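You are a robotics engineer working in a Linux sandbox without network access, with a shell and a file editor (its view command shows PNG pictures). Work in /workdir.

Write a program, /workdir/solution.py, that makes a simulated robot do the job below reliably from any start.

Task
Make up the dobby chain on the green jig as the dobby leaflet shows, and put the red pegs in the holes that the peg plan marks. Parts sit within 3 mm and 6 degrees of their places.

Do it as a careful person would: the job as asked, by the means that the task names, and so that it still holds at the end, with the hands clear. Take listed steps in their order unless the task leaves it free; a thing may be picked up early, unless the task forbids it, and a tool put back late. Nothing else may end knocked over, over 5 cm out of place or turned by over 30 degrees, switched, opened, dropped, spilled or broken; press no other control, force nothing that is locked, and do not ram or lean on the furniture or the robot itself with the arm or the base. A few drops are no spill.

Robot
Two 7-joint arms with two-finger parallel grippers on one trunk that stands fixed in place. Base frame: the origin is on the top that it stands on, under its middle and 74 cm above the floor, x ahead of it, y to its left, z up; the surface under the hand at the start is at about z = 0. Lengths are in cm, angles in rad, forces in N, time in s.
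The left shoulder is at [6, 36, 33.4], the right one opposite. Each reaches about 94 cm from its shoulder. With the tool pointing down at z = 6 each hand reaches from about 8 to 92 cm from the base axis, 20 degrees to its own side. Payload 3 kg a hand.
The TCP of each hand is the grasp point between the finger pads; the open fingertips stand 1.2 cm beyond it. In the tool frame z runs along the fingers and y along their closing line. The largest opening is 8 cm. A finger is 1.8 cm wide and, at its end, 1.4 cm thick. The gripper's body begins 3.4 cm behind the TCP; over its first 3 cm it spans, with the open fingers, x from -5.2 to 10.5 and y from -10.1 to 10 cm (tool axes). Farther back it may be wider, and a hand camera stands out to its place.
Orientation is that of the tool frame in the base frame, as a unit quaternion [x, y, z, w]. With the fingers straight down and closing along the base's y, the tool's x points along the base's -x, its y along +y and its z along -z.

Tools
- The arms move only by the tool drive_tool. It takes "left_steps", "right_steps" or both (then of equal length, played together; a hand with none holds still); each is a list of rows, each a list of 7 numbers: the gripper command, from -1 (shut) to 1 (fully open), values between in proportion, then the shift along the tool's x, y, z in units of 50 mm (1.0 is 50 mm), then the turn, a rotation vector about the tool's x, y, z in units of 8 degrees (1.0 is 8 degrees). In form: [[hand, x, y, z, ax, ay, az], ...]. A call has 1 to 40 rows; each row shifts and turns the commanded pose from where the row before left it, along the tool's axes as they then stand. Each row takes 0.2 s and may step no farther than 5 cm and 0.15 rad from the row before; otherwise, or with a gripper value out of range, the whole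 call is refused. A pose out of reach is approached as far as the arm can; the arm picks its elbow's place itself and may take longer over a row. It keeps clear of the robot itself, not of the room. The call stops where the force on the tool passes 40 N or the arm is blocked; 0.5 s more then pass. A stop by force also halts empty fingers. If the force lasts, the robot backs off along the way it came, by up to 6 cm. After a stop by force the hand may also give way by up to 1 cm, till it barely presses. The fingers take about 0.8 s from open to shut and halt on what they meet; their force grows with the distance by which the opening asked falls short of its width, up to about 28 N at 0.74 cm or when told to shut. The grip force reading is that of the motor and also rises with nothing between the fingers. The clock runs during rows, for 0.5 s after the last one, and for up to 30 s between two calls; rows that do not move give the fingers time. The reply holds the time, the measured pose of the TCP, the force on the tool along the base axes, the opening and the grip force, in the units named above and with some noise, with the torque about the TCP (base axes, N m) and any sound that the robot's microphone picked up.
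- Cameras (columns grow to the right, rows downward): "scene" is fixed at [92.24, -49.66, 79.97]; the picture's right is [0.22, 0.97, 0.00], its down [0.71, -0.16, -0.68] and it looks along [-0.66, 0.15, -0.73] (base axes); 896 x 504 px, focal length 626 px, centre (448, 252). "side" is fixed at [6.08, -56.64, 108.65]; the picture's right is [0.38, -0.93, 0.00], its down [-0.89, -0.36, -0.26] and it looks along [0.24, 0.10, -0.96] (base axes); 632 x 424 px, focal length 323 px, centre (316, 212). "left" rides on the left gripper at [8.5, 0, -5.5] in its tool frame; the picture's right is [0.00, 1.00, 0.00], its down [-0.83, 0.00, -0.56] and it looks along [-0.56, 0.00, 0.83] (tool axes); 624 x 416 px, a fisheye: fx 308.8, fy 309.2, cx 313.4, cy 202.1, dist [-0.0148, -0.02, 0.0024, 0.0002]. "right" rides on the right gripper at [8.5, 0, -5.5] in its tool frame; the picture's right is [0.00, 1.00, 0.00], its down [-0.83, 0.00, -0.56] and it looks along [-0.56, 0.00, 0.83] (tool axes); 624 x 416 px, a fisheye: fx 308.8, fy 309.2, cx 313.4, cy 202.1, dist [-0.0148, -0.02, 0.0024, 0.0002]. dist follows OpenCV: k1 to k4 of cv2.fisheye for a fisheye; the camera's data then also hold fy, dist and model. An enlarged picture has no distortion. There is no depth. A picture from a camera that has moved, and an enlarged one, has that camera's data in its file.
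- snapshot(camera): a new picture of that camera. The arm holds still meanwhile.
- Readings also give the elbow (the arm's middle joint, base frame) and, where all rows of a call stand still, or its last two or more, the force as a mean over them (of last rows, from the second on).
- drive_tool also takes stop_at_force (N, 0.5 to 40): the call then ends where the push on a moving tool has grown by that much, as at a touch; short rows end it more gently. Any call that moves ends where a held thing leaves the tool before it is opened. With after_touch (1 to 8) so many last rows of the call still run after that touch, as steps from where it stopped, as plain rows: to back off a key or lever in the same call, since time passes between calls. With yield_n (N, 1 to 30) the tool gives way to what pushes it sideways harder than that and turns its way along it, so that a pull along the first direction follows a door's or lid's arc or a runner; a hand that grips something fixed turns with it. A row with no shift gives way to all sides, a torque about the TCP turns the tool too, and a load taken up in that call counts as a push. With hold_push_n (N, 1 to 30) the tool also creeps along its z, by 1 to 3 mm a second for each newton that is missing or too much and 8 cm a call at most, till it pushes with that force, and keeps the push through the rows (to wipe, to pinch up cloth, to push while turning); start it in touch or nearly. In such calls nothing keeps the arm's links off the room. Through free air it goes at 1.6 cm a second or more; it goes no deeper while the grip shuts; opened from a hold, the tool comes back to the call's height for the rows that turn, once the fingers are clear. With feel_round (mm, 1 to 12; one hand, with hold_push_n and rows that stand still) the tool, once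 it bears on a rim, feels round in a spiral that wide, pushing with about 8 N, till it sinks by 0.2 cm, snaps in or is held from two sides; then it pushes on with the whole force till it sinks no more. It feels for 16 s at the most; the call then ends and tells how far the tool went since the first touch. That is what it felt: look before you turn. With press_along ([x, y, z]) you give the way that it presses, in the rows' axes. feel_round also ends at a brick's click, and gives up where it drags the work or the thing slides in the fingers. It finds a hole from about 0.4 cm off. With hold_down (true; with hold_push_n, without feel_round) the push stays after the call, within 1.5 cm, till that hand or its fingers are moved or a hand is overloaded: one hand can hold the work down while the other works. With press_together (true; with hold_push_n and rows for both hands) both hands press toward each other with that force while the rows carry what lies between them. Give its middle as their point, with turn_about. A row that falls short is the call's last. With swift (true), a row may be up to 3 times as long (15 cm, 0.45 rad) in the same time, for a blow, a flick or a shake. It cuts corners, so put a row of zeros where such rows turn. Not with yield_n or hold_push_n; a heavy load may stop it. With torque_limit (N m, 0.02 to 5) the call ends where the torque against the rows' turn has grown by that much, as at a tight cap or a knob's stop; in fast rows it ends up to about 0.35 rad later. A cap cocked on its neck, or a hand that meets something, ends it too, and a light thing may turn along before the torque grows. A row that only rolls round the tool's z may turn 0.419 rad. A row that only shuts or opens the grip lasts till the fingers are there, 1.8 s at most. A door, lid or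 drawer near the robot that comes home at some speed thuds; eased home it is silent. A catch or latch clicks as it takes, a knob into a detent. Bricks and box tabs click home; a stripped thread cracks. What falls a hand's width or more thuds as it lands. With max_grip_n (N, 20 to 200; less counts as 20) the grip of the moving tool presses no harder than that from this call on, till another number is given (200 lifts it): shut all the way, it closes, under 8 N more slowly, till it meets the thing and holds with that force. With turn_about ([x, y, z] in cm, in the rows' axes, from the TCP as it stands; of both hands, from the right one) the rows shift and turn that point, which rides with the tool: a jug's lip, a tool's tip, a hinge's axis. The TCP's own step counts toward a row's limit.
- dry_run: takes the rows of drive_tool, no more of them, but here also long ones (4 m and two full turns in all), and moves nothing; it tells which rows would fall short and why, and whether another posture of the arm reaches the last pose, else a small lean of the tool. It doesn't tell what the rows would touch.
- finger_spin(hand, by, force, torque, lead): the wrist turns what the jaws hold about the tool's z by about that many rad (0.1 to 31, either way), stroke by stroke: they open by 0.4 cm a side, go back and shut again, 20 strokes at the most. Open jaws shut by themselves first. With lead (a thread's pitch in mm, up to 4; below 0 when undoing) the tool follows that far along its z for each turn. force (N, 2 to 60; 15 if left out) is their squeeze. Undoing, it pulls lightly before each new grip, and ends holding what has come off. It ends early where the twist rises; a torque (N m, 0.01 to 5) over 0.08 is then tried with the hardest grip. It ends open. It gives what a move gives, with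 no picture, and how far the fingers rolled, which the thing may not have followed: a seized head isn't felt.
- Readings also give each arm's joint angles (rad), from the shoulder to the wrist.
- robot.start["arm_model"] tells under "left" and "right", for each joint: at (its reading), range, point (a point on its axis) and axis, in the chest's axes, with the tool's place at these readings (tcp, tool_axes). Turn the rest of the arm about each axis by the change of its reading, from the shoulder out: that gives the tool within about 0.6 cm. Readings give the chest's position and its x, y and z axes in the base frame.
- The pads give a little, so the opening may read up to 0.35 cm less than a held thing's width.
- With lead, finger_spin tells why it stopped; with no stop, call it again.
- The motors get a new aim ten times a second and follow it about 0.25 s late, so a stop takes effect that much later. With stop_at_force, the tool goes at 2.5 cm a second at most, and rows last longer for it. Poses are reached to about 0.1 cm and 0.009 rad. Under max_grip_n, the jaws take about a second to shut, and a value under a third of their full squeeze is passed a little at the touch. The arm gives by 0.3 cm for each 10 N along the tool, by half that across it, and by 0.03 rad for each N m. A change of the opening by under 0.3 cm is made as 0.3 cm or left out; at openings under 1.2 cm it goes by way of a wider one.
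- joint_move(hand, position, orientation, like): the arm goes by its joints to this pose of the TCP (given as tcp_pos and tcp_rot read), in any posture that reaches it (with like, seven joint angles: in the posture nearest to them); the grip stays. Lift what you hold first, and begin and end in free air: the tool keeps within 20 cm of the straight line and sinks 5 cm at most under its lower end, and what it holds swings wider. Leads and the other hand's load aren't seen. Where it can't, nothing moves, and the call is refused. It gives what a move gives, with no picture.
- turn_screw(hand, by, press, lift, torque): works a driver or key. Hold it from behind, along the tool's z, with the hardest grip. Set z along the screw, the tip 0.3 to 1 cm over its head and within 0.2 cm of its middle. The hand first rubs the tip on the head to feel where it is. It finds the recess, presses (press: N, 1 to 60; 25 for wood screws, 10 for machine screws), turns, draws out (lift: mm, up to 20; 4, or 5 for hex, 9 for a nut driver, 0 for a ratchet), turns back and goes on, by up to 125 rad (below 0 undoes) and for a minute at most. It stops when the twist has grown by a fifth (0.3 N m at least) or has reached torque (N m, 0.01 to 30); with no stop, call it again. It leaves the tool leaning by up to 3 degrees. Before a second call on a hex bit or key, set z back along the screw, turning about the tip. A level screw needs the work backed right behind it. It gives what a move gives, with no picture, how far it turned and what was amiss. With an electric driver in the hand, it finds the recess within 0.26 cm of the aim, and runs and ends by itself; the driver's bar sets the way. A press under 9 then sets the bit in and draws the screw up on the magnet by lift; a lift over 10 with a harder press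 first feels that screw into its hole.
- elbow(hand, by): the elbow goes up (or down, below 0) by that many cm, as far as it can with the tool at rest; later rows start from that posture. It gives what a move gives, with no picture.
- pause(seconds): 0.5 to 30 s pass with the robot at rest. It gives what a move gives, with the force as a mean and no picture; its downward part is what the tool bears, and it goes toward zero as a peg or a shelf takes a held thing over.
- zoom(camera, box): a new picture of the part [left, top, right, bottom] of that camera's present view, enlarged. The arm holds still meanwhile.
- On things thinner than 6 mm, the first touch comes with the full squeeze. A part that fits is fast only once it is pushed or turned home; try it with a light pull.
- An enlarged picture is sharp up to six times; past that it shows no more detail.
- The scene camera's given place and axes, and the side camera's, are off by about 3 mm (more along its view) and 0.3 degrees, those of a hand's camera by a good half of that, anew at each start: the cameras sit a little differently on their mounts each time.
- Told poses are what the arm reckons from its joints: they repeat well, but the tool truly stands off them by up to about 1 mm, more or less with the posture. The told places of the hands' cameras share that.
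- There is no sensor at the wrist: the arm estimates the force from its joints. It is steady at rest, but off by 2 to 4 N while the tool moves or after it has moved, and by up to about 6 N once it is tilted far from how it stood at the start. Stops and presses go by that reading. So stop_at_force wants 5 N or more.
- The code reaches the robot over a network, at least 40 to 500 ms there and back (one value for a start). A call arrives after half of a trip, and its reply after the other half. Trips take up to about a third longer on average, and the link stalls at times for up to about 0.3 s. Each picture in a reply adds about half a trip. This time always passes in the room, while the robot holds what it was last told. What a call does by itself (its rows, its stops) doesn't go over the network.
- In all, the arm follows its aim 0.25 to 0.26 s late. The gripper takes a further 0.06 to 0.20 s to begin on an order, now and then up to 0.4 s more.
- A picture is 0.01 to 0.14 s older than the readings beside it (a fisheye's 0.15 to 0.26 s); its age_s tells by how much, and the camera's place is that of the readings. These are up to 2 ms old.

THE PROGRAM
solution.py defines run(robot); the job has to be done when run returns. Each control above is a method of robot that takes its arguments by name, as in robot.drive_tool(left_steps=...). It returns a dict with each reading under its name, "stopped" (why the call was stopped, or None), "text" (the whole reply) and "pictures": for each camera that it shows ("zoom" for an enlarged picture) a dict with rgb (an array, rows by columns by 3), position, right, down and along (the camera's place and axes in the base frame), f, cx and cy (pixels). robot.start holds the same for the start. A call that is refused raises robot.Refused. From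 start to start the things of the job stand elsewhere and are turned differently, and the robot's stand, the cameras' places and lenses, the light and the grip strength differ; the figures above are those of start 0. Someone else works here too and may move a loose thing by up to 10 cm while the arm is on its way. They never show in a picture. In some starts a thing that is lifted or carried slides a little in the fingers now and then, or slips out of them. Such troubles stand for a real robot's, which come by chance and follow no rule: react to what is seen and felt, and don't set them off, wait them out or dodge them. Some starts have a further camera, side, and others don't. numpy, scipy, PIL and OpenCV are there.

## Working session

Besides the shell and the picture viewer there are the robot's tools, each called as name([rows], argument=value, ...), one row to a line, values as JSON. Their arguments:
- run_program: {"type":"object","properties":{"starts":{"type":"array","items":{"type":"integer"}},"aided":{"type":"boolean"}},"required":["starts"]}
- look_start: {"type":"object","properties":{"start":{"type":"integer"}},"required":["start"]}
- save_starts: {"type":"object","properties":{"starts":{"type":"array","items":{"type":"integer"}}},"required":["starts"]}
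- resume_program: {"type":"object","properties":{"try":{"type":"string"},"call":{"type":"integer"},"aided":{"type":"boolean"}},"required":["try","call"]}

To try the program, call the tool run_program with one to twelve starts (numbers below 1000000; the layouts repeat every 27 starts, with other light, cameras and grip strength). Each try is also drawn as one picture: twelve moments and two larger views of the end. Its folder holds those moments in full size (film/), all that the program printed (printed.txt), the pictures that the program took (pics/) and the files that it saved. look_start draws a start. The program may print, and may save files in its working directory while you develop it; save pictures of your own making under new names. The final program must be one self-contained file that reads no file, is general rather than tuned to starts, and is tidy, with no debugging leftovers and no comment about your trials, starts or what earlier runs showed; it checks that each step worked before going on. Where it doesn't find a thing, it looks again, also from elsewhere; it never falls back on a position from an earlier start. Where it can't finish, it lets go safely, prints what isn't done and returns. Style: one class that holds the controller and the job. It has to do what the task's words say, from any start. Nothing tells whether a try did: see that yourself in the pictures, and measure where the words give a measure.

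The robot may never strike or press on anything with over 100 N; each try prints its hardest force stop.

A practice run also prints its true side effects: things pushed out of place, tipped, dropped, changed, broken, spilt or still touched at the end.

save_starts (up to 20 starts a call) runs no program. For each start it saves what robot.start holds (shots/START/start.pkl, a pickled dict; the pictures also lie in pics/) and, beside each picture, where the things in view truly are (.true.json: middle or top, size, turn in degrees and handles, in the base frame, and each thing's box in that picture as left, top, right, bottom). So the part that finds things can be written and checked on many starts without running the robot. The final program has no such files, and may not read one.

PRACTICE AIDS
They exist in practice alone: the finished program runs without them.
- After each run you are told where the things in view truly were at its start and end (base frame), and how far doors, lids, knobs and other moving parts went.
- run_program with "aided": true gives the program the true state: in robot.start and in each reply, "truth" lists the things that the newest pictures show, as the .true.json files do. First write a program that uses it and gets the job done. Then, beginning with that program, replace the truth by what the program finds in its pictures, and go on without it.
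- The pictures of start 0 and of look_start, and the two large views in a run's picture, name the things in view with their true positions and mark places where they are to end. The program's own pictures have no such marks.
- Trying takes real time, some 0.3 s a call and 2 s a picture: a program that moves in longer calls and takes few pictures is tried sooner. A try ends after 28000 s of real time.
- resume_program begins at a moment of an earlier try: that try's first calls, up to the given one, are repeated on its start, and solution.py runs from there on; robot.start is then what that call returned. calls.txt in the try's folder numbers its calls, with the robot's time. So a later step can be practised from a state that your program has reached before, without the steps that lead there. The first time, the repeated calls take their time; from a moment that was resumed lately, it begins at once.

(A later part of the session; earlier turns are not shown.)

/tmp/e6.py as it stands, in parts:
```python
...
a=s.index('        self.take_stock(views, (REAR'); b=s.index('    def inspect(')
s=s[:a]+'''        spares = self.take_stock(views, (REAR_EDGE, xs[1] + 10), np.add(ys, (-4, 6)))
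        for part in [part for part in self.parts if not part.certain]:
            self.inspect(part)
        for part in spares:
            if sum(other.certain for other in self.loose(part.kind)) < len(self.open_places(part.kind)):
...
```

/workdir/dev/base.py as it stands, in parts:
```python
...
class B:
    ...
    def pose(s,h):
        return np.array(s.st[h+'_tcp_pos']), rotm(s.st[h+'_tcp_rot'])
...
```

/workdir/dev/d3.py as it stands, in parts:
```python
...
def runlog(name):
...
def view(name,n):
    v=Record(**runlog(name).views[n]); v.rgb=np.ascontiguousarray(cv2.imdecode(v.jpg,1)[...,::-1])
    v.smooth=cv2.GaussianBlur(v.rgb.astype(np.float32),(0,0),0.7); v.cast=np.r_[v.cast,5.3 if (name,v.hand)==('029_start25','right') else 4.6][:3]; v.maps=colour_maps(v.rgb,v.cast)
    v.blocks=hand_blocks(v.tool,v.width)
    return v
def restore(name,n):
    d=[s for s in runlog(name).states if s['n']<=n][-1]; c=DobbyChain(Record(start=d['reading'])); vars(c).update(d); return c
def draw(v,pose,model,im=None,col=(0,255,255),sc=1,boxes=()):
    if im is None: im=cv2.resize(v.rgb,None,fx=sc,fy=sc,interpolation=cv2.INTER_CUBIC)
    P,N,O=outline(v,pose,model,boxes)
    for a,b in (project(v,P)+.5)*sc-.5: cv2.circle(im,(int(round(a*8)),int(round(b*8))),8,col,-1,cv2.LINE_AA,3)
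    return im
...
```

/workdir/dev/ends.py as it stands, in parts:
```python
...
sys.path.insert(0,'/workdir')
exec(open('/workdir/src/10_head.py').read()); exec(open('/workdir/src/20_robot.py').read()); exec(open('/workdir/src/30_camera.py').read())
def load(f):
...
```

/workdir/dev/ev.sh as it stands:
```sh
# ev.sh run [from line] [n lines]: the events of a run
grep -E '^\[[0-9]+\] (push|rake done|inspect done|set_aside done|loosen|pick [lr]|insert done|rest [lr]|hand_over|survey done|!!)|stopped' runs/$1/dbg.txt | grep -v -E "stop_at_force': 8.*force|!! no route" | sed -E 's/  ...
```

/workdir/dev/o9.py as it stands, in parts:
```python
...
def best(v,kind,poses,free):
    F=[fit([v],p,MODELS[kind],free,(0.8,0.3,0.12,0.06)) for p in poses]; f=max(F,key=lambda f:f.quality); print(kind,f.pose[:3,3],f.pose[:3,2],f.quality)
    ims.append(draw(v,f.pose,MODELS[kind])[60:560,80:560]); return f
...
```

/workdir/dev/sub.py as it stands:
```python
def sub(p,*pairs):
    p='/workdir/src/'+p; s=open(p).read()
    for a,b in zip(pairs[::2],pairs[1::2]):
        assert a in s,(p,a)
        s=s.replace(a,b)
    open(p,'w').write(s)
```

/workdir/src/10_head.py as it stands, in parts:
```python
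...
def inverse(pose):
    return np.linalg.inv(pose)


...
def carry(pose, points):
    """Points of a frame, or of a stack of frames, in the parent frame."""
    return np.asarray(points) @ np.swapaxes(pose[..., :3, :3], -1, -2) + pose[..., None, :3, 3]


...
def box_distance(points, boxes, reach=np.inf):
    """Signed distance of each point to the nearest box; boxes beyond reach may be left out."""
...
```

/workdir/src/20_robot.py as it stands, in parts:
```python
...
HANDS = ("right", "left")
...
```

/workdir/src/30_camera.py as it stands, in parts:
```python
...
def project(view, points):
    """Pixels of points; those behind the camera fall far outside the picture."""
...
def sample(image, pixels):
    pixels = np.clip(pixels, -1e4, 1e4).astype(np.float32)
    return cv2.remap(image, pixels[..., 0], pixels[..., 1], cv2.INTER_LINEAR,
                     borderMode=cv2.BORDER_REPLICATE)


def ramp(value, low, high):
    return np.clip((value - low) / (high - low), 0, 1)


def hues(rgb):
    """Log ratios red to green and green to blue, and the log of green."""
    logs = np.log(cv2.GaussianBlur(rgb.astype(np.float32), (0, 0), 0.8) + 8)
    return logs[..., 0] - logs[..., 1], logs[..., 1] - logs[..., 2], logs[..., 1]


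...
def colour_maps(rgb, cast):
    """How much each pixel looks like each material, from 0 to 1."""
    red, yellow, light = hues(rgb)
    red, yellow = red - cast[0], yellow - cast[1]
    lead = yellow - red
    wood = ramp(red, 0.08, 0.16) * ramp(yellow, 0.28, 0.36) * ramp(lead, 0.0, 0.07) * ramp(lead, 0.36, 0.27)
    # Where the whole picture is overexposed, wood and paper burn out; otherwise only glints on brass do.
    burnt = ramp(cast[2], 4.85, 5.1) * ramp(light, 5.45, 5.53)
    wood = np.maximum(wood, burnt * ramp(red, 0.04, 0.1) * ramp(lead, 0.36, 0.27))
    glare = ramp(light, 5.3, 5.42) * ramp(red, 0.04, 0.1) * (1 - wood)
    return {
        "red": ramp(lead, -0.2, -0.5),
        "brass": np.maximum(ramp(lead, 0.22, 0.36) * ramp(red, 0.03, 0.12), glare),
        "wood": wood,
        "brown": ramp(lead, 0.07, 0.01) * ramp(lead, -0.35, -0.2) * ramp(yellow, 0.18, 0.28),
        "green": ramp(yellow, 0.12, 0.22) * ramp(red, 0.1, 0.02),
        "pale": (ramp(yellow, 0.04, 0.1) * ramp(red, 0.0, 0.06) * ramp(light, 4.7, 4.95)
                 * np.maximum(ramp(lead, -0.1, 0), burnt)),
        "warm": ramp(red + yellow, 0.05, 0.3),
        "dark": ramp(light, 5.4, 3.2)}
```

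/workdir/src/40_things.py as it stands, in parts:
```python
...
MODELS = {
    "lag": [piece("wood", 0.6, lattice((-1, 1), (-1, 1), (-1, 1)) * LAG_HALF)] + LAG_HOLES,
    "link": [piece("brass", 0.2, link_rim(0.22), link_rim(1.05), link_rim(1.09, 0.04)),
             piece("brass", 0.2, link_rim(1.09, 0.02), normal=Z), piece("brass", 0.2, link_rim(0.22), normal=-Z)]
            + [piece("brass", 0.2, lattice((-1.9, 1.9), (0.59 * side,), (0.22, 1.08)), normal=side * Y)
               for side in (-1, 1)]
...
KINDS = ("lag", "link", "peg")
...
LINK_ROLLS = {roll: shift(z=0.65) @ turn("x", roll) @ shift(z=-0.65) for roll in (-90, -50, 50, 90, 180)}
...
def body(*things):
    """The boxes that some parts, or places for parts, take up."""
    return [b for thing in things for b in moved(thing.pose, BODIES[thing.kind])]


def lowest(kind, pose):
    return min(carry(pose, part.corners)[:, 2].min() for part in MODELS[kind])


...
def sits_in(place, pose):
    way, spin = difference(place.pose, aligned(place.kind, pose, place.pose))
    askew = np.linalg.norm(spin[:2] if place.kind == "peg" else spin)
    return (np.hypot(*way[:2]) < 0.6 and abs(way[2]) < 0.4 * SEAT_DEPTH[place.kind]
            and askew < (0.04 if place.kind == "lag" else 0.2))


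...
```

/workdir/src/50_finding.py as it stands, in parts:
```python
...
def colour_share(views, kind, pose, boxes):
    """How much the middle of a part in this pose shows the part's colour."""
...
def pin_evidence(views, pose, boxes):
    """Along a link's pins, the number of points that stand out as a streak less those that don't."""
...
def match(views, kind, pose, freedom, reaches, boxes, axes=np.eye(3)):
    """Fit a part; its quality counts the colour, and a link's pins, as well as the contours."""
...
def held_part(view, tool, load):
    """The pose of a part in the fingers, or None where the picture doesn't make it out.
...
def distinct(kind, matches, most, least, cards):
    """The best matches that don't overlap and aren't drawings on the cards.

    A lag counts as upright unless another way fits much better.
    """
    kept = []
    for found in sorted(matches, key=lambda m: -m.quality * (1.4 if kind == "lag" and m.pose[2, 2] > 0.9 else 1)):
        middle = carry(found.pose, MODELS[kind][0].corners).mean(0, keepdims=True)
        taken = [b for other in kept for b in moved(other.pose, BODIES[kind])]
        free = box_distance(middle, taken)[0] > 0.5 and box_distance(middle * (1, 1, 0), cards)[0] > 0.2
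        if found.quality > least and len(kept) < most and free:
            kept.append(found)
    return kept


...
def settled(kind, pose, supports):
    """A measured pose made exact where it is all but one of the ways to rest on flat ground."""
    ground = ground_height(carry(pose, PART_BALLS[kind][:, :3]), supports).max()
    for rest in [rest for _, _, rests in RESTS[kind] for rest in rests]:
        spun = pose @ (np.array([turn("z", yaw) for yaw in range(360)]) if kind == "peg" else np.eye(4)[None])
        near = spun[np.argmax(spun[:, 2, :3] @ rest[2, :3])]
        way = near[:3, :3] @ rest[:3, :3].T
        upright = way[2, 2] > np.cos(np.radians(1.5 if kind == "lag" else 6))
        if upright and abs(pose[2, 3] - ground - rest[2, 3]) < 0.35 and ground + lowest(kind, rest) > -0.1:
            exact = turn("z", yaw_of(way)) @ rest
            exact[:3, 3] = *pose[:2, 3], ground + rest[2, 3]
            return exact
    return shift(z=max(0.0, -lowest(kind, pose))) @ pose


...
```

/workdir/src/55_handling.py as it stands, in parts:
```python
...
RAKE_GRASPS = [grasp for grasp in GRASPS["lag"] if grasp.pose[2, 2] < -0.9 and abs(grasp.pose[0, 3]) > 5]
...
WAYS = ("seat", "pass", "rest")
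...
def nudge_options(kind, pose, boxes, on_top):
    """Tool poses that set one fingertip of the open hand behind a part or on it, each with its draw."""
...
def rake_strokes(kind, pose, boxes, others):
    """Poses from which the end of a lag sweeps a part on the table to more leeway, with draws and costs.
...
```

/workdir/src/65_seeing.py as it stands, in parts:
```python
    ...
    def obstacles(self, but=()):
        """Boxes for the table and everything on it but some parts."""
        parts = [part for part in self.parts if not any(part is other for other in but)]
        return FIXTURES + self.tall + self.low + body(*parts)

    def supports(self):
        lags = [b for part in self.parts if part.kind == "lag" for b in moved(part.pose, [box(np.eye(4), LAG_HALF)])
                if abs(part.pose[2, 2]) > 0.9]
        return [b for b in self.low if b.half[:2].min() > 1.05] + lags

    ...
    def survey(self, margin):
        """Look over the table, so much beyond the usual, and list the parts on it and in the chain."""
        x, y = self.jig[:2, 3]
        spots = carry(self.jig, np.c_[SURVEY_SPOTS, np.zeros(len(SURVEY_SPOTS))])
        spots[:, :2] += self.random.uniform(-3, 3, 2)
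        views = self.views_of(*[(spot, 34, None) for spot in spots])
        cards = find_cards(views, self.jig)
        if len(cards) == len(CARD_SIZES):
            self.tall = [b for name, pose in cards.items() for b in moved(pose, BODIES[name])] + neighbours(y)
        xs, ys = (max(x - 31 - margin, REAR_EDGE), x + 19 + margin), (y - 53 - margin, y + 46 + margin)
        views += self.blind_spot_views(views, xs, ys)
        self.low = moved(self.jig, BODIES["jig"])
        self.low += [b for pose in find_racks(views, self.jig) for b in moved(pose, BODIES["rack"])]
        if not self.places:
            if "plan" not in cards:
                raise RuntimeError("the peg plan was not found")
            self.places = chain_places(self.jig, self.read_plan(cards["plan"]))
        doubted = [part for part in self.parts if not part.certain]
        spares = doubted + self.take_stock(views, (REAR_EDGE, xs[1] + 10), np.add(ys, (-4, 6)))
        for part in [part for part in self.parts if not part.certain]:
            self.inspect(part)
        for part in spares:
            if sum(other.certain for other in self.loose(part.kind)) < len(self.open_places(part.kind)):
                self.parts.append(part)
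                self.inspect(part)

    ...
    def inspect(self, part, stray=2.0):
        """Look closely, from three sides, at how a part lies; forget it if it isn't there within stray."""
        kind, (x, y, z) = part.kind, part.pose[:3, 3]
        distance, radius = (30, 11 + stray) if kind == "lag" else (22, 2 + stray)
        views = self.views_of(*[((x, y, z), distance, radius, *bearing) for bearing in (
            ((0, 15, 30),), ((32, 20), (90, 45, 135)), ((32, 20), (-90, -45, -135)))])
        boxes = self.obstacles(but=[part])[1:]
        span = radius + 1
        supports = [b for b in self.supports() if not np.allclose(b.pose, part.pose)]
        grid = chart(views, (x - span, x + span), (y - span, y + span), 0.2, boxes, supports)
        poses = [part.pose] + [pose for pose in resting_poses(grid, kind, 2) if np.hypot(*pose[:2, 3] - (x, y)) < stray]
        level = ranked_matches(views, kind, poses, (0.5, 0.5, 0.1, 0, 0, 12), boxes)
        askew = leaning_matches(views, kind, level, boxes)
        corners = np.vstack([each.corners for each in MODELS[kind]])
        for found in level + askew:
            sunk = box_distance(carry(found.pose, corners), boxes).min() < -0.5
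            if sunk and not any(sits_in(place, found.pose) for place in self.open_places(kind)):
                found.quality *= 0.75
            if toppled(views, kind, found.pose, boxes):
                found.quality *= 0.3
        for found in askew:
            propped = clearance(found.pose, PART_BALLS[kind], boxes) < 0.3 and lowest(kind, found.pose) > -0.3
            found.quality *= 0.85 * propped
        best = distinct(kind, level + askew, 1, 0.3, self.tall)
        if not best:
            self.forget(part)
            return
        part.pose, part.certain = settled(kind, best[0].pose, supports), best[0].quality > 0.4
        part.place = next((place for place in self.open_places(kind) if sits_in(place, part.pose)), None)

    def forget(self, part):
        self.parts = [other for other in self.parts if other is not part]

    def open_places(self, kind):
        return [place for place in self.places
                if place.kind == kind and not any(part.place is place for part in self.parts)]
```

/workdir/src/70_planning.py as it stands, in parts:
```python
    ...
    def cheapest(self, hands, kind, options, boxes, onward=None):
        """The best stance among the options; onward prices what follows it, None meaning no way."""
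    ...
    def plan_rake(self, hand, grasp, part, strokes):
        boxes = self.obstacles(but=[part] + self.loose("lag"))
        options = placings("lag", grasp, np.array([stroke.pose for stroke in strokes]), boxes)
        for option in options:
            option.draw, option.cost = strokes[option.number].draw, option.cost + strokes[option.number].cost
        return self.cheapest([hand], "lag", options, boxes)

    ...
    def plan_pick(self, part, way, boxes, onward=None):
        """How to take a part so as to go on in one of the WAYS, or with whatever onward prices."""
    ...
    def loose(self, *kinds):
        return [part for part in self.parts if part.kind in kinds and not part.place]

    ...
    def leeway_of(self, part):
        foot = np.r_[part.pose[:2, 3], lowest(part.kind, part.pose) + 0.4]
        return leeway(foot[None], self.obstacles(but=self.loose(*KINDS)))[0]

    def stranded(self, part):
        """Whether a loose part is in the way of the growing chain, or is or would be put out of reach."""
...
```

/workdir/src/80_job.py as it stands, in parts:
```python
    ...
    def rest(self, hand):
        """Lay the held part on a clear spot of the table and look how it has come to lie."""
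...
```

View /workdir/dev/v.png

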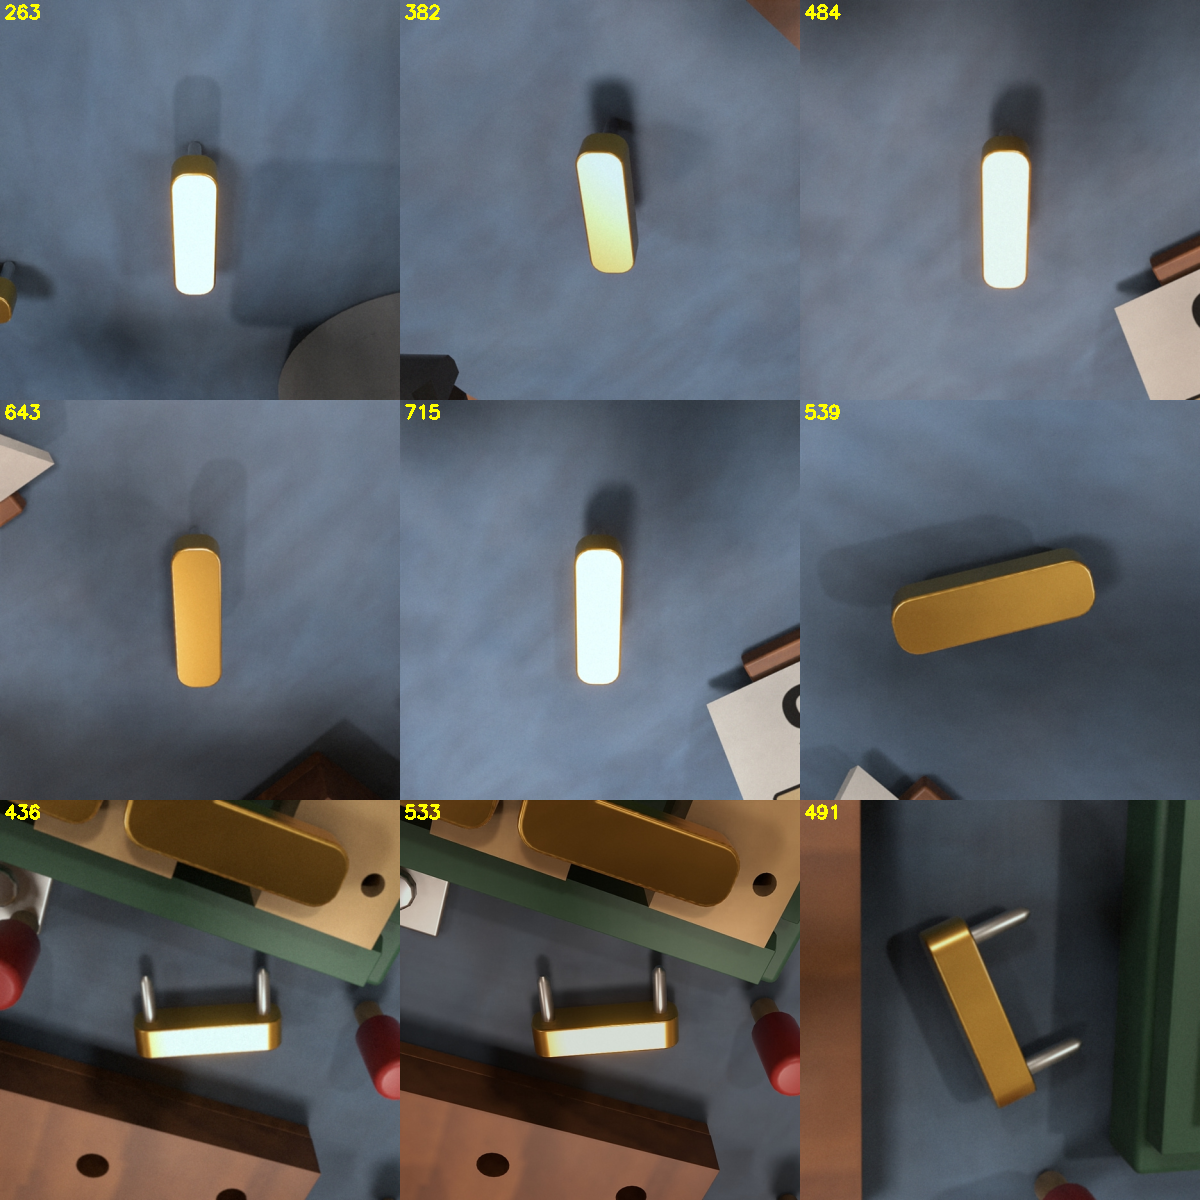

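```bash
cd /workdir && cat > dev/r21.py <<'E'
exec(open('/workdir/dev/d3.py').read())
np.set_printoptions(precision=2,suppress=True,linewidth=200)
for name,ns in (('044_start2067',(263,382,484,643,715)),('044_start2058',(436,533))):
    L=runlog(name)
    for n in ns:
        f=[f for f in L.fits if f.n==n][-1]; v=view(name,n); pose=f.result
        pts=carry(pose,(MODELS['link'][0].corners+MODELS['link'][0].corners.mean(0))/2)
        px=project(v,pts)[None]; h=hues(v.rgb)
        m=match([v],'link',f.pose,f.freedom,f.reaches,f.boxes)
        print(n,'q %.2f'%m.quality,'share %.2f'%colour_share([v],'link',pose,f.boxes),'pins %.1f %.1f'%(pin_evidence([v],pose,f.boxes),pin_evidence([v],pose@LINK_ROLLS[180],f.boxes)),'rgb',np.median(sample(v.rgb,px)[0],0),'cast',v.cast,'hues',np.array([np.median(sample(x,px)) for x in h])-v.cast*(1,1,0))
E
python3 dev/r21.py
```

```text
263 q 0.18 share 0.27 pins -1.5 -12.0 rgb [232. 254. 254.] cast [-0.14 -0.16  4.62] hues [0.06 0.15 5.57]
382 q 0.12 share 0.17 pins 0.2 -11.9 rgb [217.  241.  216.5] cast [-0.14 -0.16  4.62] hues [0.04 0.26 5.52]
484 q 0.00 share 0.00 pins 0.1 -11.2 rgb [229. 246. 241.] cast [-0.1  -0.12  4.71] hues [0.03 0.14 5.54]
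643 q 0.00 share 0.00 pins 0.0 -10.7 rgb [226.  168.   73.5] cast [-0.1  -0.12  4.71] hues [0.38 0.89 5.17]
715 q 0.00 share 0.00 pins 0.0 -11.3 rgb [234. 255. 254.] cast [-0.14 -0.16  4.62] hues [0.06 0.16 5.57]
436 q 0.15 share 0.25 pins 12.0 -10.0 rgb [226. 251. 248.] cast [-0.13 -0.12  4.54] hues [0.04 0.14 5.56]
533 q 0.17 share 0.27 pins 12.0 -10.0 rgb [214. 221. 212.] cast [-0.07 -0.09  4.5 ] hues [0.04 0.13 5.43]
```

```bash
cd /workdir && grep -E '^\[[0-9]+\] (inspect|survey done|!! pick|pick [lr])|^ +link' runs/044_start2067/dbg.txt | sed -E 's/ +/ /g; s/done [0-9.]+s/done/; s/\[ /[/g; s/ \]/]/g' | awk '/^\[/{n=substr($1,2)+0} n<=730' | cut -c1-140 | grep -v " peg " | head -120
```

```text
[84] inspect link [16.13 -5.49 1.1] z[0. 0. 1.] yaw173.2
[93] inspect done [16.15 -5.54 1.1] z[0. 0. 1.] yaw173.2 sure | err [-0.05 -0.04 0.] tyaw 83.0 ttilt 0
[93] inspect link [50.85 -20.54 1.1] z[0. 0. 1.] yaw133.3
[102] inspect done [50.89 -20.61 1.1] z[0. 0. 1.] yaw133.5 sure | err [-0.11 -0.01 0.] tyaw -137.0 ttilt 0
[102] inspect link [35.24 -32.91 0.59] z[-0.72 -0.69 0.] yaw-46.2
[111] inspect done [35.22 -32.94 0.59] z[-0.72 -0.7 0.] yaw-46.0 UNSURE | err [-0.08 -0.04 -0.01] tyaw -160.0 ttilt 90
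[111] inspect link [8.61 -8.17 1.1] z[0. 0. 1.] yaw92.5
[122] inspect done [8.67 -8.21 1.1] z[0. 0. 1.] yaw92.3 sure | err [-0.03 -0.01 0.] tyaw 2.0 ttilt 0
[122] inspect link [31.61 -7.57 0.59] z[-0.96 0.27 0.] yaw-106.0
[131] inspect done [31.8 -7.57 0.93] z[-0.91 0.27 -0.31] yaw-106.7 sure | err [0. -0.07 0.03] tyaw -17.0 ttilt 108
[131] inspect link [30.06 -37.24 1.1] z[0. 0. 1.] yaw134.4
[141] inspect done [30.04 -37.2 1.1] z[0. 0. 1.] yaw134.5 sure | err [-0.06 -0. 0.] tyaw -136.0 ttilt 0
[141] survey done 
 link [16.15 -5.54 1.1] z[0. 0. 1.] yaw173.2 
 link [50.89 -20.61 1.1] z[0. 0. 1.] yaw133.5 
 link [35.22 -32.94 0.59] z[-0.72 -0.7 0.] yaw-46.0 
 link [8.67 -8.21 1.1] z[0. 0. 1.] yaw92.3 
 link [31.8 -7.57 0.93] z[-0.91 0.27 -0.31] yaw-106.7 
 link [30.04 -37.2 1.1] z[0. 0. 1.] yaw134.5 
[141] pick right w2.6 pitch0 gap0.71 tool [21.43 22.82 2.2] z[0. 0. -1.] yaw-149.7
[174] pick right w2.6 pitch0 gap1.00 tool [39.16 24.35 2.2] z[0. 0. -1.] yaw165.5
[201] pick right w2.6 pitch0 gap1.00 tool [32.88 32.66 2.2] z[0. 0. -1.] yaw171.9
[228] pick left w2.6 pitch15 gap1.00 tool [38.59 44.91 2.39] z[-0.26 -0.04 -0.97] yaw-171.6
[259] pick left w1.15 pitch15 gap1.00 tool [8.67 -8.28 2.87] z[-0.01 0.26 -0.97] yaw-87.7
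[263] !! pick a link is no longer where it was seen
[307] inspect link [8.6 -8.31 1.1] z[0. 0. 1.] yaw92.6
[319] inspect done [8.66 -8.19 1.1] z[0. 0. 1.] yaw92.3 sure | err [-0.04 0.01 0.] tyaw 2.0 ttilt 0
[319] inspect link [35.25 -33.06 0.59] z[-0.73 -0.69 0.] yaw-46.6
[329] inspect done [35.38 -32.77 1.] z[-0.66 -0.65 -0.39] yaw-45.1 UNSURE | err [0.08 0.13 0.4] tyaw -160.0 ttilt 90
[329] inspect link [35.22 -32.94 0.59] z[-0.72 -0.7 0.] yaw-46.0
[338] inspect done [35.25 -32.95 0.59] z[-0.72 -0.7 0.] yaw-45.7 UNSURE | err [-0.05 -0.05 -0.01] tyaw -160.0 ttilt 90
[338] inspect link [8.67 -8.21 1.1] z[0. 0. 1.] yaw92.3
[349] inspect done [8.68 -8.21 1.1] z[0. 0. 1.] yaw92.3 sure | err [-0.02 -0.01 0.] tyaw 2.0 ttilt 0
[349] survey done 
 link [50.89 -20.61 1.1] z[0. 0. 1.] yaw133.5 
 link [16.15 -5.54 1.1] z[0. 0. 1.] yaw173.2 
 link [30.04 -37.2 1.1] z[0. 0. 1.] yaw134.5 
 link [31.8 -7.57 0.93] z[-0.91 0.27 -0.31] yaw-106.7 
 link [8.66 -8.19 1.1] z[0. 0. 1.] yaw92.3 
 link [35.38 -32.77 1.] z[-0.66 -0.65 -0.39] yaw-45.1 
 link [35.25 -32.95 0.59] z[-0.72 -0.7 0.] yaw-45.7 
 link [8.68 -8.21 1.1] z[0. 0. 1.] yaw92.3 
[349] pick left w1.15 pitch0 gap1.00 tool [16.15 -5.54 2.68] z[0. 0. -1.] yaw-6.8
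[377] pick left w1.15 pitch0 gap1.00 tool [30.04 -37.2 2.68] z[0. 0. -1.] yaw134.5
[382] !! pick a link is no longer where it was seen
[428] inspect link [30.04 -37.25 1.1] z[0. 0. 1.] yaw134.0
[438] inspect done [30.08 -37.21 1.1] z[0. 0. 1.] yaw134.7 sure | err [-0.02 -0.01 0.] tyaw -136.0 ttilt 0
[438] inspect link [31.66 -7.47 0.89] z[-0.96 0.28 0.] yaw-106.5
[447] inspect done [31.8 -7.53 1.05] z[-0.92 0.27 -0.3] yaw-106.8 sure | err [-0. -0.03 0.15] tyaw -17.0 ttilt 108
[447] inspect link [35.26 -33.05 0.59] z[-0.72 -0.69 0.] yaw-46.3
[456] inspect done [35.19 -32.94 0.59] z[-0.72 -0.7 0.] yaw-45.9 UNSURE | err [-0.11 -0.04 -0.01] tyaw -160.0 ttilt 90
[456] inspect link [30.04 -37.2 1.1] z[0. 0. 1.] yaw134.5
[466] inspect done [30.04 -37.17 1.1] z[0. 0. 1.] yaw135.1 UNSURE | err [-0.06 0.03 0.] tyaw -136.0 ttilt 0
[466] inspect link [35.38 -32.77 1.] z[-0.66 -0.65 -0.39] yaw-45.1
[475] inspect done [35.32 -32.8 1.04] z[-0.66 -0.64 -0.39] yaw-45.8 sure | err [0.02 0.1 0.44] tyaw -160.0 ttilt 90
[475] survey done 
 link [50.89 -20.61 1.1] z[0. 0. 1.] yaw133.5 
 link [37.86 16.63 3.4] z[0. 0. 1.] yaw0.1 SEATED
 link [8.66 -8.19 1.1] z[0. 0. 1.] yaw92.3 
 link [30.08 -37.21 1.1] z[0. 0. 1.] yaw134.7 
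 link [31.8 -7.53 1.05] z[-0.92 0.27 -0.3] yaw-106.8 
 link [35.19 -32.94 0.59] z[-0.72 -0.7 0.] yaw-45.9 
 link [30.04 -37.17 1.1] z[0. 0. 1.] yaw135.1 
 link [35.32 -32.8 1.04] z[-0.66 -0.64 -0.39] yaw-45.8 
[475] pick right w1.15 pitch0 gap1.00 tool [50.89 -20.61 2.68] z[0. 0. -1.] yaw133.5
[484] !! pick a link is no longer where it was seen
[530] inspect link [50.94 -20.48 1.1] z[0. 0. 1.] yaw132.9
[539] inspect done [50.88 -20.64 1.1] z[0. 0. 1.] yaw133.6 UNSURE | err [-0.12 -0.04 0.] tyaw -137.0 ttilt 0
[539] inspect link [35.26 -32.9 0.59] z[-0.72 -0.7 0.] yaw-45.8
[548] inspect done [35.26 -32.9 0.59] z[-0.72 -0.7 0.] yaw-45.8 UNSURE GONE | err [-0.04 -0. -0.01] tyaw -160.0 ttilt 90
[548] inspect link [31.63 -7.58 0.59] z[-0.96 0.28 0.] yaw-106.0
[557] inspect done [31.81 -7.55 0.96] z[-0.92 0.27 -0.29] yaw-106.7 sure | err [0.01 -0.05 0.06] tyaw -17.0 ttilt 108
[557] inspect link [50.89 -20.61 1.1] z[0. 0. 1.] yaw133.5
[566] inspect done [50.88 -20.63 1.1] z[0. 0. 1.] yaw133.5 sure | err [-0.12 -0.03 0.] tyaw -137.0 ttilt 0
[566] inspect link [35.19 -32.94 0.59] z[-0.72 -0.7 0.] yaw-45.9
[575] inspect done [35.22 -32.94 0.59] z[-0.72 -0.7 0.] yaw-45.9 sure | err [-0.08 -0.04 -0.01] tyaw -160.0 ttilt 90
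[575] survey done 
 link [37.86 16.63 3.4] z[0. 0. 1.] yaw0.1 SEATED
 link [8.66 -8.19 1.1] z[0. 0. 1.] yaw92.3 
 link [30.08 -37.21 1.1] z[0. 0. 1.] yaw134.7 
 link [50.88 -20.64 1.1] z[0. 0. 1.] yaw133.6 
 link [31.81 -7.55 0.96] z[-0.92 0.27 -0.29] yaw-106.7 
 link [50.88 -20.63 1.1] z[0. 0. 1.] yaw133.5 
 link [35.22 -32.94 0.59] z[-0.72 -0.7 0.] yaw-45.9 
[575] pick left w1.15 pitch15 gap1.00 tool [8.66 -8.27 2.87] z[-0.01 0.26 -0.97] yaw-87.7
[606] pick left w1.15 pitch0 gap1.00 tool [30.08 -37.21 2.68] z[0. 0. -1.] yaw-45.3
[636] pick right w1.15 pitch0 gap0.28 tool [50.88 -20.62 2.84] z[-0. -0.01 -1.] yaw-47.6
[643] !! pick a link is no longer where it was seen
[685] inspect link [50.88 -20.56 1.1] z[0. 0. 1.] yaw132.7
[694] inspect done [50.91 -20.64 1.1] z[0. 0. 1.] yaw133.6 UNSURE | err [-0.09 -0.04 0.] tyaw -137.0 ttilt 0
[694] inspect link [31.61 -7.59 0.59] z[-0.96 0.29 0.] yaw-106.6
[703] inspect done [31.8 -7.54 0.98] z[-0.91 0.27 -0.3] yaw-106.7 sure | err [-0. -0.04 0.08] tyaw -17.0 ttilt 108
[703] inspect link [50.88 -20.64 1.1] z[0. 0. 1.] yaw133.6
[712] inspect done [50.88 -20.65 1.1] z[0. 0. 1.] yaw133.4 sure | err [-0.12 -0.05 0.] tyaw -137.0 ttilt 0
[712] survey done 
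 link [37.86 16.63 3.4] z[0. 0. 1.] yaw0.1 SEATED
 link [37.9 -2.57 3.4] z[0. 0. 1.] yaw0.1 SEATED
 link [33.5 -2.58 3.4] z[0. 0. 1.] yaw0.1 SEATED
 link [35.22 -32.94 0.59] z[-0.72 -0.7 0.] yaw-45.9 
 link [50.91 -20.64 1.1] z[0. 0. 1.] yaw133.6 
 link [31.8 -7.54 0.98] z[-0.91 0.27 -0.3] yaw-106.7 
 link [50.88 -20.65 1.1] z[0. 0. 1.] yaw133.4 
[712] pick left w1.15 pitch0 gap0.15 tool [50.91 -20.64 2.68] z[0. 0. -1.] yaw133.6
[715] !! pick a link is no longer where it was seen
```

```bash
cd /workdir && python3 - <<'E'
exec(open('dev/sub.py').read())
sub('30_camera.py', """    burnt = ramp(cast[2], 4.85, 5.1) * ramp(light, 5.45, 5.53)
""", """    overexposed = ramp(cast[2], 4.85, 5.1)
    burnt = overexposed * ramp(light, 5.45, 5.53)
""", "glare = ramp(light, 5.3, 5.42) * ramp(red, 0.04, 0.1) * (1 - wood)", "glare = ramp(light, 5.3, 5.42) * ramp(red + 0.5 * (1 - overexposed) * yellow, 0.04, 0.1) * (1 - wood)")
sub('40_things.py', """def lowest(kind, pose):""", """def middle_of(kind, pose):
    \"\"\"The middle of a part's coloured body, as a row of one point.\"\"\"
    return carry(pose, MODELS[kind][0].corners).mean(0, keepdims=True)


def lowest(kind, pose):""")
sub('50_finding.py', "middle = carry(found.pose, MODELS[kind][0].corners).mean(0, keepdims=True)", "middle = middle_of(kind, found.pose)",
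"""        if upright and abs(pose[2, 3] - ground - rest[2, 3]) < 0.35 and ground + lowest(kind, rest) > -0.1:
""", """        borne = abs(pose[2, 3] - ground - rest[2, 3]) < (0.35 if ground else 0.65)
        if upright and borne and ground + lowest(kind, rest) > -0.1:
""")
sub('65_seeing.py', """            if sum(other.certain for other in self.loose(part.kind)) < len(self.open_places(part.kind)):
""", """            lacking = sum(other.certain for other in self.loose(part.kind)) < len(self.open_places(part.kind))
            if lacking and not self.listed_twice(part):
""", """        if not best:
            self.forget(part)
            return
        part.pose, part.certain = settled(kind, best[0].pose, supports), best[0].quality > 0.4
        part.place = next((place for place in self.open_places(kind) if sits_in(place, part.pose)), None)
""", """        if best:
            part.pose, part.certain = settled(kind, best[0].pose, supports), best[0].quality > 0.4
            part.place = next((place for place in self.open_places(kind) if sits_in(place, part.pose)), None)
        if not best or self.listed_twice(part):
            self.forget(part)

    def listed_twice(self, part):
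        \"\"\"Whether another part of its kind is listed where this one is.\"\"\"
        others = body(*[other for other in self.parts if other.kind == part.kind and other is not part])
        return box_distance(middle_of(part.kind, part.pose), others)[0] < 0.1
""")
E
python3 dev/r21.py; cat > dev/r22.py <<'E'
exec(open('/workdir/dev/d3.py').read())
import time
np.set_printoptions(precision=2,suppress=True,linewidth=200)
def brief(p): return f"{p[:3,3]} z{p[:3,2]}"
for n in (159,939):
    c=restore('044_start135',n)
    part=[p for p in c.parts if p.kind=='peg' and abs(p.pose[0,3]-18.4)<0.5][0]
    part.pose=settled('peg',part.pose,c.supports()); print(n,brief(part.pose),'leeway',c.leeway_of(part))
    t=time.time(); print(' stranded',c.stranded(part),time.time()-t)
    c.known={}
    for way in WAYS:
        s=c.plan_pick(part,way,c.obstacles(but=[part])); print('  ',way,s and (s.hand,s.grasp.width,s.gap,brief(s.tool)))
    boxes=c.obstacles(but=[part])
    for top in (False,True):
        o=nudge_options('peg',part.pose,boxes,top); s=c.cheapest(HANDS,'peg',o,boxes); print('   nudge',top,len(o),s and (s.hand,s.draw,brief(s.tool)))
    small=[o for o in c.loose('link','peg') if o is not part]
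    st=rake_strokes('peg',part.pose,c.obstacles(but=c.loose(*KINDS)),body(*small)); print('   strokes',len(st),[bool(c.plan_rake(h,g,part,st)) for h,g in product(HANDS,RAKE_GRASPS)] if st else None)
E
python3 dev/r22.py
```

```text
263 q 0.49 share 0.99 pins -1.5 -12.0 rgb [232. 254. 254.] cast [-0.14 -0.16  4.62] hues [0.06 0.15 5.57]
382 q 0.51 share 0.99 pins 0.2 -11.9 rgb [217.  241.  216.5] cast [-0.14 -0.16  4.62] hues [0.04 0.26 5.52]
484 q 0.50 share 0.99 pins 0.1 -11.2 rgb [229. 246. 241.] cast [-0.1  -0.12  4.71] hues [0.03 0.14 5.54]
643 q 0.00 share 0.00 pins 0.0 -10.7 rgb [226.  168.   73.5] cast [-0.1  -0.12  4.71] hues [0.38 0.89 5.17]
715 q 0.00 share 0.00 pins 0.0 -11.3 rgb [234. 255. 254.] cast [-0.14 -0.16  4.62] hues [0.06 0.16 5.57]
436 q 0.41 share 0.93 pins 12.0 -10.0 rgb [226. 251. 248.] cast [-0.13 -0.12  4.54] hues [0.04 0.14 5.56]
533 q 0.47 share 0.97 pins 12.0 -10.0 rgb [214. 221. 212.] cast [-0.07 -0.09  4.5 ] hues [0.04 0.13 5.43]
159 [ 18.43 -32.42   0.6 ] z[-1.   -0.07  0.  ] leeway 0.9367779357211639
 stranded True 1.2681481838226318
   seat None
   pass ('left', np.float64(0.7), np.float64(0.7966332381944659), '[ 20.13 -32.31   1.58] z[-0.34 -0.02 -0.94]')
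   rest ('left', np.float64(0.7), np.float64(0.7966332381944659), '[ 20.13 -32.31   1.58] z[-0.34 -0.02 -0.94]')
   nudge False 19 ('left', array([0.69, 3.94, 0.  ]), '[ 19.42 -29.76   1.63] z[-0.24  0.04 -0.97]')
   nudge True 0 None
   strokes 9 [False, False, False, False, False, False, False, True, False, False, False, False, False, False, False, True, True, False, False, False, False, True, True, False]
939 [ 18.37 -32.47   0.6 ] z[-1.   -0.07  0.  ] leeway 0.8641455013738533
 stranded True 0.35509419441223145
   seat None
   pass None
   rest None
   nudge False 0 None
   nudge True 0 None
   strokes 0 None
```

```bash
cd /workdir && grep -n -B40 "closed on 0.0" runs/044_start2067/dbg.txt | grep -E "pick|fit|drive" | sed -E 's/ +/ /g' | cut -c1-190 | tail -32; echo; for s in 135 2066; do grep -B22 "closed on 0.0" runs/044_start$s/dbg.txt | grep -E "pick|fit|drive|hand_over" | sed -E 's/ +/ /g' | cut -c1-190 | tail -9; echo; done
```

```text
893-[842] fit link q0.31 n124 moved [ 0.3 -0.1 0.13] [-0.23 -2.34 0.04] | err [-1.08 0.01 0.1 ] tyaw -175.0 ttilt 90
894-[842] fit link q0.45 n81 moved [ 0.16 -0.03 0.14] [-0.01 3.77 -0.22] | err [-1.77 -0.11 -0.47] tyaw -175.0 ttilt 90
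899-[845] fit link q0.54 n82 moved [ 0.05 -0.08 0.01] [ 1.55 0.47 -1.06] | err [ 0.5 -0.64 0.31] tyaw -95.0 ttilt 56
901-[846] drive right 1 [ 9.08 -79.12 36.9 ] w 2.33 F [0. 0.9 0.3] t 1617.3 
904-[849] drive right 4 [38.46 16.25 25.2 ] w 2.33 F [0. 2.1 1.2] t 1624.1 
905-[850] drive right 8 {'stop_at_force': 8} [36.93 18.63 24.45] w 2.33 F [-1.4 0.1 0.6] t 1626.4 
906-[851] drive right 1 [36.94 18.62 24.46] w 0.0 F [-1.5 0. 0.6] t 1627.4 
907-[852] drive right 1 [36.94 18.62 24.45] w 1.8 F [-1.2 0.1 0.4] t 1628.4 
1127-[1002] pick left w4.0 pitch105 gap0.86 tool [13.89 -7.15 1.55] z[-0.26 0. -0.97] yaw-0.2
1131-[1007] fit link q0.37 n156 moved [-0.04 -0.12 0. ] [ 0. -0. 0.38] | err [-0.03 -0.07 -0.01] tyaw 180.0 ttilt 90
1132-[1008] drive left 1 [13.89 -7.22 10.34] w 5.2 F [-0.1 0.3 0.1] t 1938.5 
1133-[1009] drive left 2 [13.8 -7.2 5.37] w 5.2 F [-0.5 -0.2 1.3] t 1939.5 
1134-[1010] drive left 10 {'stop_at_force': 8} [13.82 -7.26 1.49] w 5.2 F [-0.8 0.2 1.5] t 1942.1 
1135-[1011] drive left 1 [13.83 -7.27 1.5 ] w 3.88 F [-0.8 0.1 1.5] t 1943.9 
1136-[1012] drive left 3 [13.88 -7.33 5.34] w 3.88 F [-2.2 0.2 -1.6] t 1945.1 
1137-[1013] drive left 4 [13.86 -7.2 10.4 ] w 3.88 F [-0.2 0.3 -1.8] t 1946.6 
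1139-[1015] fit link q0.32 n121 moved [ 0.02 -0.08 0.11] [-1.22 -1.32 2.42] | err [-0.06 -0.1 0.08] tyaw -86.0 ttilt 90
1145-[1019] fit link q0.36 n121 moved [-0.05 -0.01 -0.07] [-1.44 -0.15 -0.59] | err [ 0.1 -0.04 0.01] tyaw -133.0 ttilt 48
1146-[1019] fit link q0.54 n81 moved [-0.14 -0.56 0.17] [-3.2 0.57 0.72] | err [ 0.01 -0.59 0.26] tyaw -133.0 ttilt 48
1147-[1019] fit link q0.31 n143 moved [-0.38 -0.33 -0.29] [-7.78 -0.08 3.57] | err [-0.32 -0.62 -0.19] tyaw -133.0 ttilt 48
1148-[1019] fit link q0.43 n87 moved [-0.14 -0.21 0.07] [ 1.75 -2.24 -2.03] | err [-0.04 -0.35 0.13] tyaw -133.0 ttilt 48
1149-[1019] fit link q0.51 n81 moved [-0.21 -0.74 0.27] [-1.68 0.51 -1.47] | err [ 0.01 -0.68 0.41] tyaw -133.0 ttilt 48
1150-[1019] fit link q0.51 n80 moved [-0.23 -0.85 0.16] [-16.9 7.04 8.71] | err [ 0.08 -0.72 0.41] tyaw -133.0 ttilt 48
1151-[1019] fit link q0.51 n84 moved [-0.05 -0.12 0.2 ] [ 17.45 -6.74 -11.85] | err [-0.04 -0.71 0.46] tyaw -133.0 ttilt 48
1152-[1019] fit link q0.48 n80 moved [-0.18 -0.5 0.13] [ 2.5 -0.94 -1.17] | err [ 0.18 -1.51 1.04] tyaw -133.0 ttilt 48
1153-[1019] fit link q0.53 n76 moved [-0.06 -0.06 -0.07] [ 5.25 -2.27 -3.83] | err [ 0.17 -1.59 1.06] tyaw -133.0 ttilt 48
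1158-[1022] fit link q0.56 n84 moved [0.07 0.01 0. ] [0.43 0.41 0.86] | err [ 0.45 -0.61 0.28] tyaw -94.0 ttilt 56
1160-[1023] drive right 1 [ 9.07 -79.21 36.92] w 2.39 F [1.4 1.5 0.9] t 1957.7 
1163-[1026] drive right 4 [38.8 16.5 25.29] w 2.39 F [-0.3 1. 0.1] t 1965.2 
1164-[1027] drive right 8 {'stop_at_force': 8} [36.91 18.92 24.38] w 2.39 F [0.3 0.6 1.5] t 1967.4 
1165-[1028] drive right 1 [37.01 18.82 24.37] w 0.0 F [ 0.8 -0.7 -1.3] t 1968.6 
1166-[1029] drive right 1 [36.92 18.93 24.37] w 1.8 F [ 0.9 2.1 -0.5] t 1969.7 

[371] next_pick done 1.0s [ 28.28 -77.17 1.1 ] z[0. 0. 1.] yaw28.0 right w1.15 pitch15 gap1.00 tool [ 28.35 -77.13 2.87] z[-0.23 -0.12 -0.97] yaw-152.0
[371] pick right w1.15 pitch15 gap1.00 tool [ 28.35 -77.13 2.87] z[-0.23 -0.12 -0.97] yaw-152.0
[374] fit link q0.56 n95 moved [-0.01 0.02 0. ] [ 0. 0. -0.16] | err [-0.03 0.05 0. ] tyaw 118.0 ttilt 0
[375] drive right 1 [ 28.35 -77.14 11.54] w 2.42 F [ 1.3 -1.7 2.2] t 642.7 
[376] drive right 2 [ 28.33 -77.08 6.67] w 2.42 F [ 0.4 -1.2 1.9] t 644.1 
[377] drive right 10 {'stop_at_force': 8} [ 28.34 -77.09 2.89] w 2.42 F [ 0.1 -2.9 1.7] t 646.8 
[378] drive right 1 [ 28.34 -77.1 2.9 ] w 0.0 F [ 0.1 -2.1 2.2] t 648.2 
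[379] drive right 1 [ 28.34 -77.1 2.9 ] w 1.8 F [ 0.1 -2. 2.3] t 649.4 
[379] !! pick the right hand closed on 0.0 cm instead of a link

[495] next_pick done 3.3s [ 40.9 -45.4 2.01] z[-0.09 -0.07 0.99] yaw132.5 right w4.0 pitch15 gap0.68 tool [ 41.17 -45.13 3.84] z[-0.11 -0.11 -0.99] yaw-137.6
[495] pick right w4.0 pitch15 gap0.68 tool [ 41.17 -45.13 3.84] z[-0.11 -0.11 -0.99] yaw-137.6
[498] fit link q0.27 n137 moved [-0.5 -0.11 0. ] [-0. -0. 0.19] | err [-0.4 -0.11 0.91] tyaw 42.0 ttilt 0
[499] drive right 1 [ 41.19 -45.11 11.59] w 4.96 F [ 0.3 -0.6 -0.1] t 770.1 
[500] drive right 2 [ 40.67 -45.24 7.64] w 4.96 F [ 0.6 -1. 1.2] t 771.1 
[501] drive right 10 {'stop_at_force': 8} [ 40.76 -45.26 3.86] w 4.96 F [ 0.1 -0.3 0.6] t 773.7 
[502] drive right 1 [ 40.74 -45.28 3.82] w 0.0 F [ 0.1 -0.4 0.7] t 775.3 
[503] drive right 1 [ 40.74 -45.28 3.81] w 4.55 F [ 0.2 -0.4 0.8] t 776.7 
[503] !! pick the right hand closed on 0.0 cm instead of a link
```

```bash
cd /workdir && grep -E '^\[[0-9]+\] inspect' runs/044_start2066/dbg.txt | grep -E "4[01]\.[0-9]+ +-45" | sed -E 's/ +/ /g' | cut -c1-150; cat > dev/r23.py <<'E'
# r23.py RUN n... : repeat the gauges at these calls
exec(open('/workdir/dev/d3.py').read())
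np.set_printoptions(precision=2,suppress=True,linewidth=200)
name=sys.argv[1]; L=runlog(name); T=[]
_m=match
def match(*a):
    r=_m(*a); print('     q%.2f n%d'%(r.quality,r.count),r.pose[:3,3],r.pose[:3,2],'share %.2f'%colour_share(a[0],a[1],r.pose,()),'pins %.1f %.1f'%(pin_evidence(a[0],r.pose,()),pin_evidence(a[0],r.pose@LINK_ROLLS[180],()))); return r
for n in map(int,sys.argv[2:]):
    v=view(name,n); believed=[f for f in L.fits if f.n==n][0].pose
    load=Record(kind=v.load.kind,width=v.load.width,pose=inverse(believed)@v.tool)
    print(n,'believed',believed[:3,3],believed[:3,2])
    r=held_part(v,v.tool,load); print('  ->',None if r is None else (r[:3,3],r[:3,2]))
    im=draw(v,believed,MODELS[load.kind]); 
    if r is not None: im=draw(v,r,MODELS[load.kind],im,(255,0,255))
    T.append(cv2.resize(im[...,::-1],(420,420),interpolation=cv2.INTER_AREA))
cv2.imwrite('/workdir/dev/v.png',np.hstack(T))
E
python3 dev/r23.py 044_start2067 842 1015 1019
```

```text
[80] inspect link [ 40.77 -45.41 1.1 ] z[0. 0. 1.] yaw132.1
[94] inspect done 3.9s [ 40.62 -45.49 1.66] z[0. 0. 1.] yaw132.9 UNSURE | err [-0.18 -0.09 0.56] tyaw 42.0 ttilt 0
[472] inspect link [ 40.72 -45.4 1.1 ] z[0. 0. 1.] yaw132.9
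[486] inspect done 3.8s [ 40.6 -45.46 1.62] z[0. 0. 1.] yaw132.9 UNSURE | err [-0.2 -0.06 0.52] tyaw 42.0 ttilt 0
[486] inspect link [ 40.62 -45.49 1.66] z[0. 0. 1.] yaw132.9
[495] inspect done 1.3s [ 40.9 -45.4 2.01] z[-0.09 -0.07 0.99] yaw132.5 sure | err [ 0.1 -0. 0.91] tyaw 42.0 ttilt 0
[545] inspect link [ 40.77 -45.41 1.1 ] z[0. 0. 1.] yaw132.3
[555] inspect done 3.9s [ 40.79 -45.34 1.1 ] z[0. 0. 1.] yaw132.6 sure | err [-0.01 0.06 0. ] tyaw 42.0 ttilt 0
842 believed [16.02 -6.8   9.26] [-1.    0.01  0.01]
     q0.31 n124 [16.11 -6.81  9.34] [-1.   -0.03  0.  ] share 0.99 pins 2.9 0.0
     q0.34 n122 [16.16 -6.94  9.37] [-1.    0.01 -0.  ] share 0.99 pins 6.0 0.0
     q0.07 n120 [16.83 -6.86  8.87] [-0.57  0.    0.82] share 0.99 pins -10.8 -5.4
     q0.33 n124 [16.11 -6.96  9.34] [-1.   -0.02  0.01] share 0.99 pins 6.1 0.0
     q0.48 n83 [15.39 -6.93  9.13] [-0.94 -0.04 -0.35] share 0.99 pins 0.4 0.0
     q0.14 n80 [15.36 -6.92  9.15] [-0.9  -0.05 -0.44] share 0.99 pins -11.8 0.0
     q0.51 n81 [15.38 -6.92  9.12] [-0.95 -0.05 -0.31] share 0.99 pins 0.4 0.0
     q0.09 n124 [15.02 -6.9   9.4 ] [ 1.   -0.    0.04] share 0.99 pins 0.0 8.9
     q0.13 n83 [14.32 -7.01  8.82] [0.96 0.04 0.29] share 0.99 pins 0.0 8.6
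  -> (array([15.38, -6.92,  9.12]), array([-0.95, -0.05, -0.31]))
1015 believed [14.01 -7.22  9.47] [-1. -0. -0.]
     q0.33 n123 [14.04 -7.37  9.58] [-1.   -0.02 -0.02] share 0.99 pins -0.5 0.0
     q0.35 n123 [14.07 -7.35  9.6 ] [-1.   -0.03 -0.03] share 0.99 pins 0.4 0.0
     q0.08 n105 [13.77 -7.3   8.86] [-0.63 -0.    0.78] share 0.99 pins -11.6 -5.7
     q0.33 n129 [14.07 -7.36  9.59] [-1.   -0.04 -0.01] share 0.99 pins -0.4 0.0
     q0.51 n80 [13.42 -7.25  9.41] [-0.94 -0.03 -0.35] share 0.99 pins 2.3 0.0
     q0.15 n80 [13.38 -7.24  9.42] [-0.9  -0.01 -0.44] share 0.99 pins -10.3 0.0
     q0.52 n77 [13.38 -7.23  9.38] [-0.94 -0.02 -0.33] share 0.99 pins 2.5 0.0
     q0.35 n124 [12.92 -7.4   9.6 ] [ 1.   -0.02  0.05] share 0.99 pins 0.0 0.3
     q0.14 n77 [12.33 -7.32  9.06] [0.95 0.02 0.31] share 0.99 pins 0.0 8.3
  -> (array([13.38, -7.23,  9.38]), array([-0.94, -0.02, -0.33]))
1019 believed [36.05 19.97 23.99] [ 0.15 -0.76  0.63]
     q0.30 n120 [35.99 19.98 23.91] [ 0.15 -0.74  0.65] share 0.91 pins -2.9 0.0
     q0.16 n126 [36.01 19.96 23.91] [ 0.14 -0.74  0.66] share 0.91 pins -4.6 0.0
     q0.29 n139 [35.88 19.92 23.6 ] [ 0.42 -0.28  0.86] share 0.87 pins -7.6 -7.8
     q0.39 n122 [35.97 19.97 23.93] [ 0.14 -0.74  0.66] share 0.91 pins -1.8 0.0
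     q0.37 n82 [35.96 19.37 24.24] [-0.02 -0.88  0.47] share 0.97 pins 4.6 0.0
     q0.16 n122 [36.27 20.29 24.13] [-0.25 -0.96  0.13] share 0.96 pins -3.9 0.0
     q0.19 n126 [36.01 19.95 23.91] [ 0.13 -0.74  0.66] share 0.91 pins -4.2 0.0
     q0.43 n120 [36.21 19.09 24.69] [-0.14  0.75 -0.64] share 0.95 pins 0.0 -4.9
     q0.45 n121 [36.17 19.07 24.73] [-0.11  0.74 -0.67] share 0.95 pins 0.0 -3.2
  -> (array([36.17, 19.07, 24.73]), array([-0.11,  0.74, -0.67]))
```

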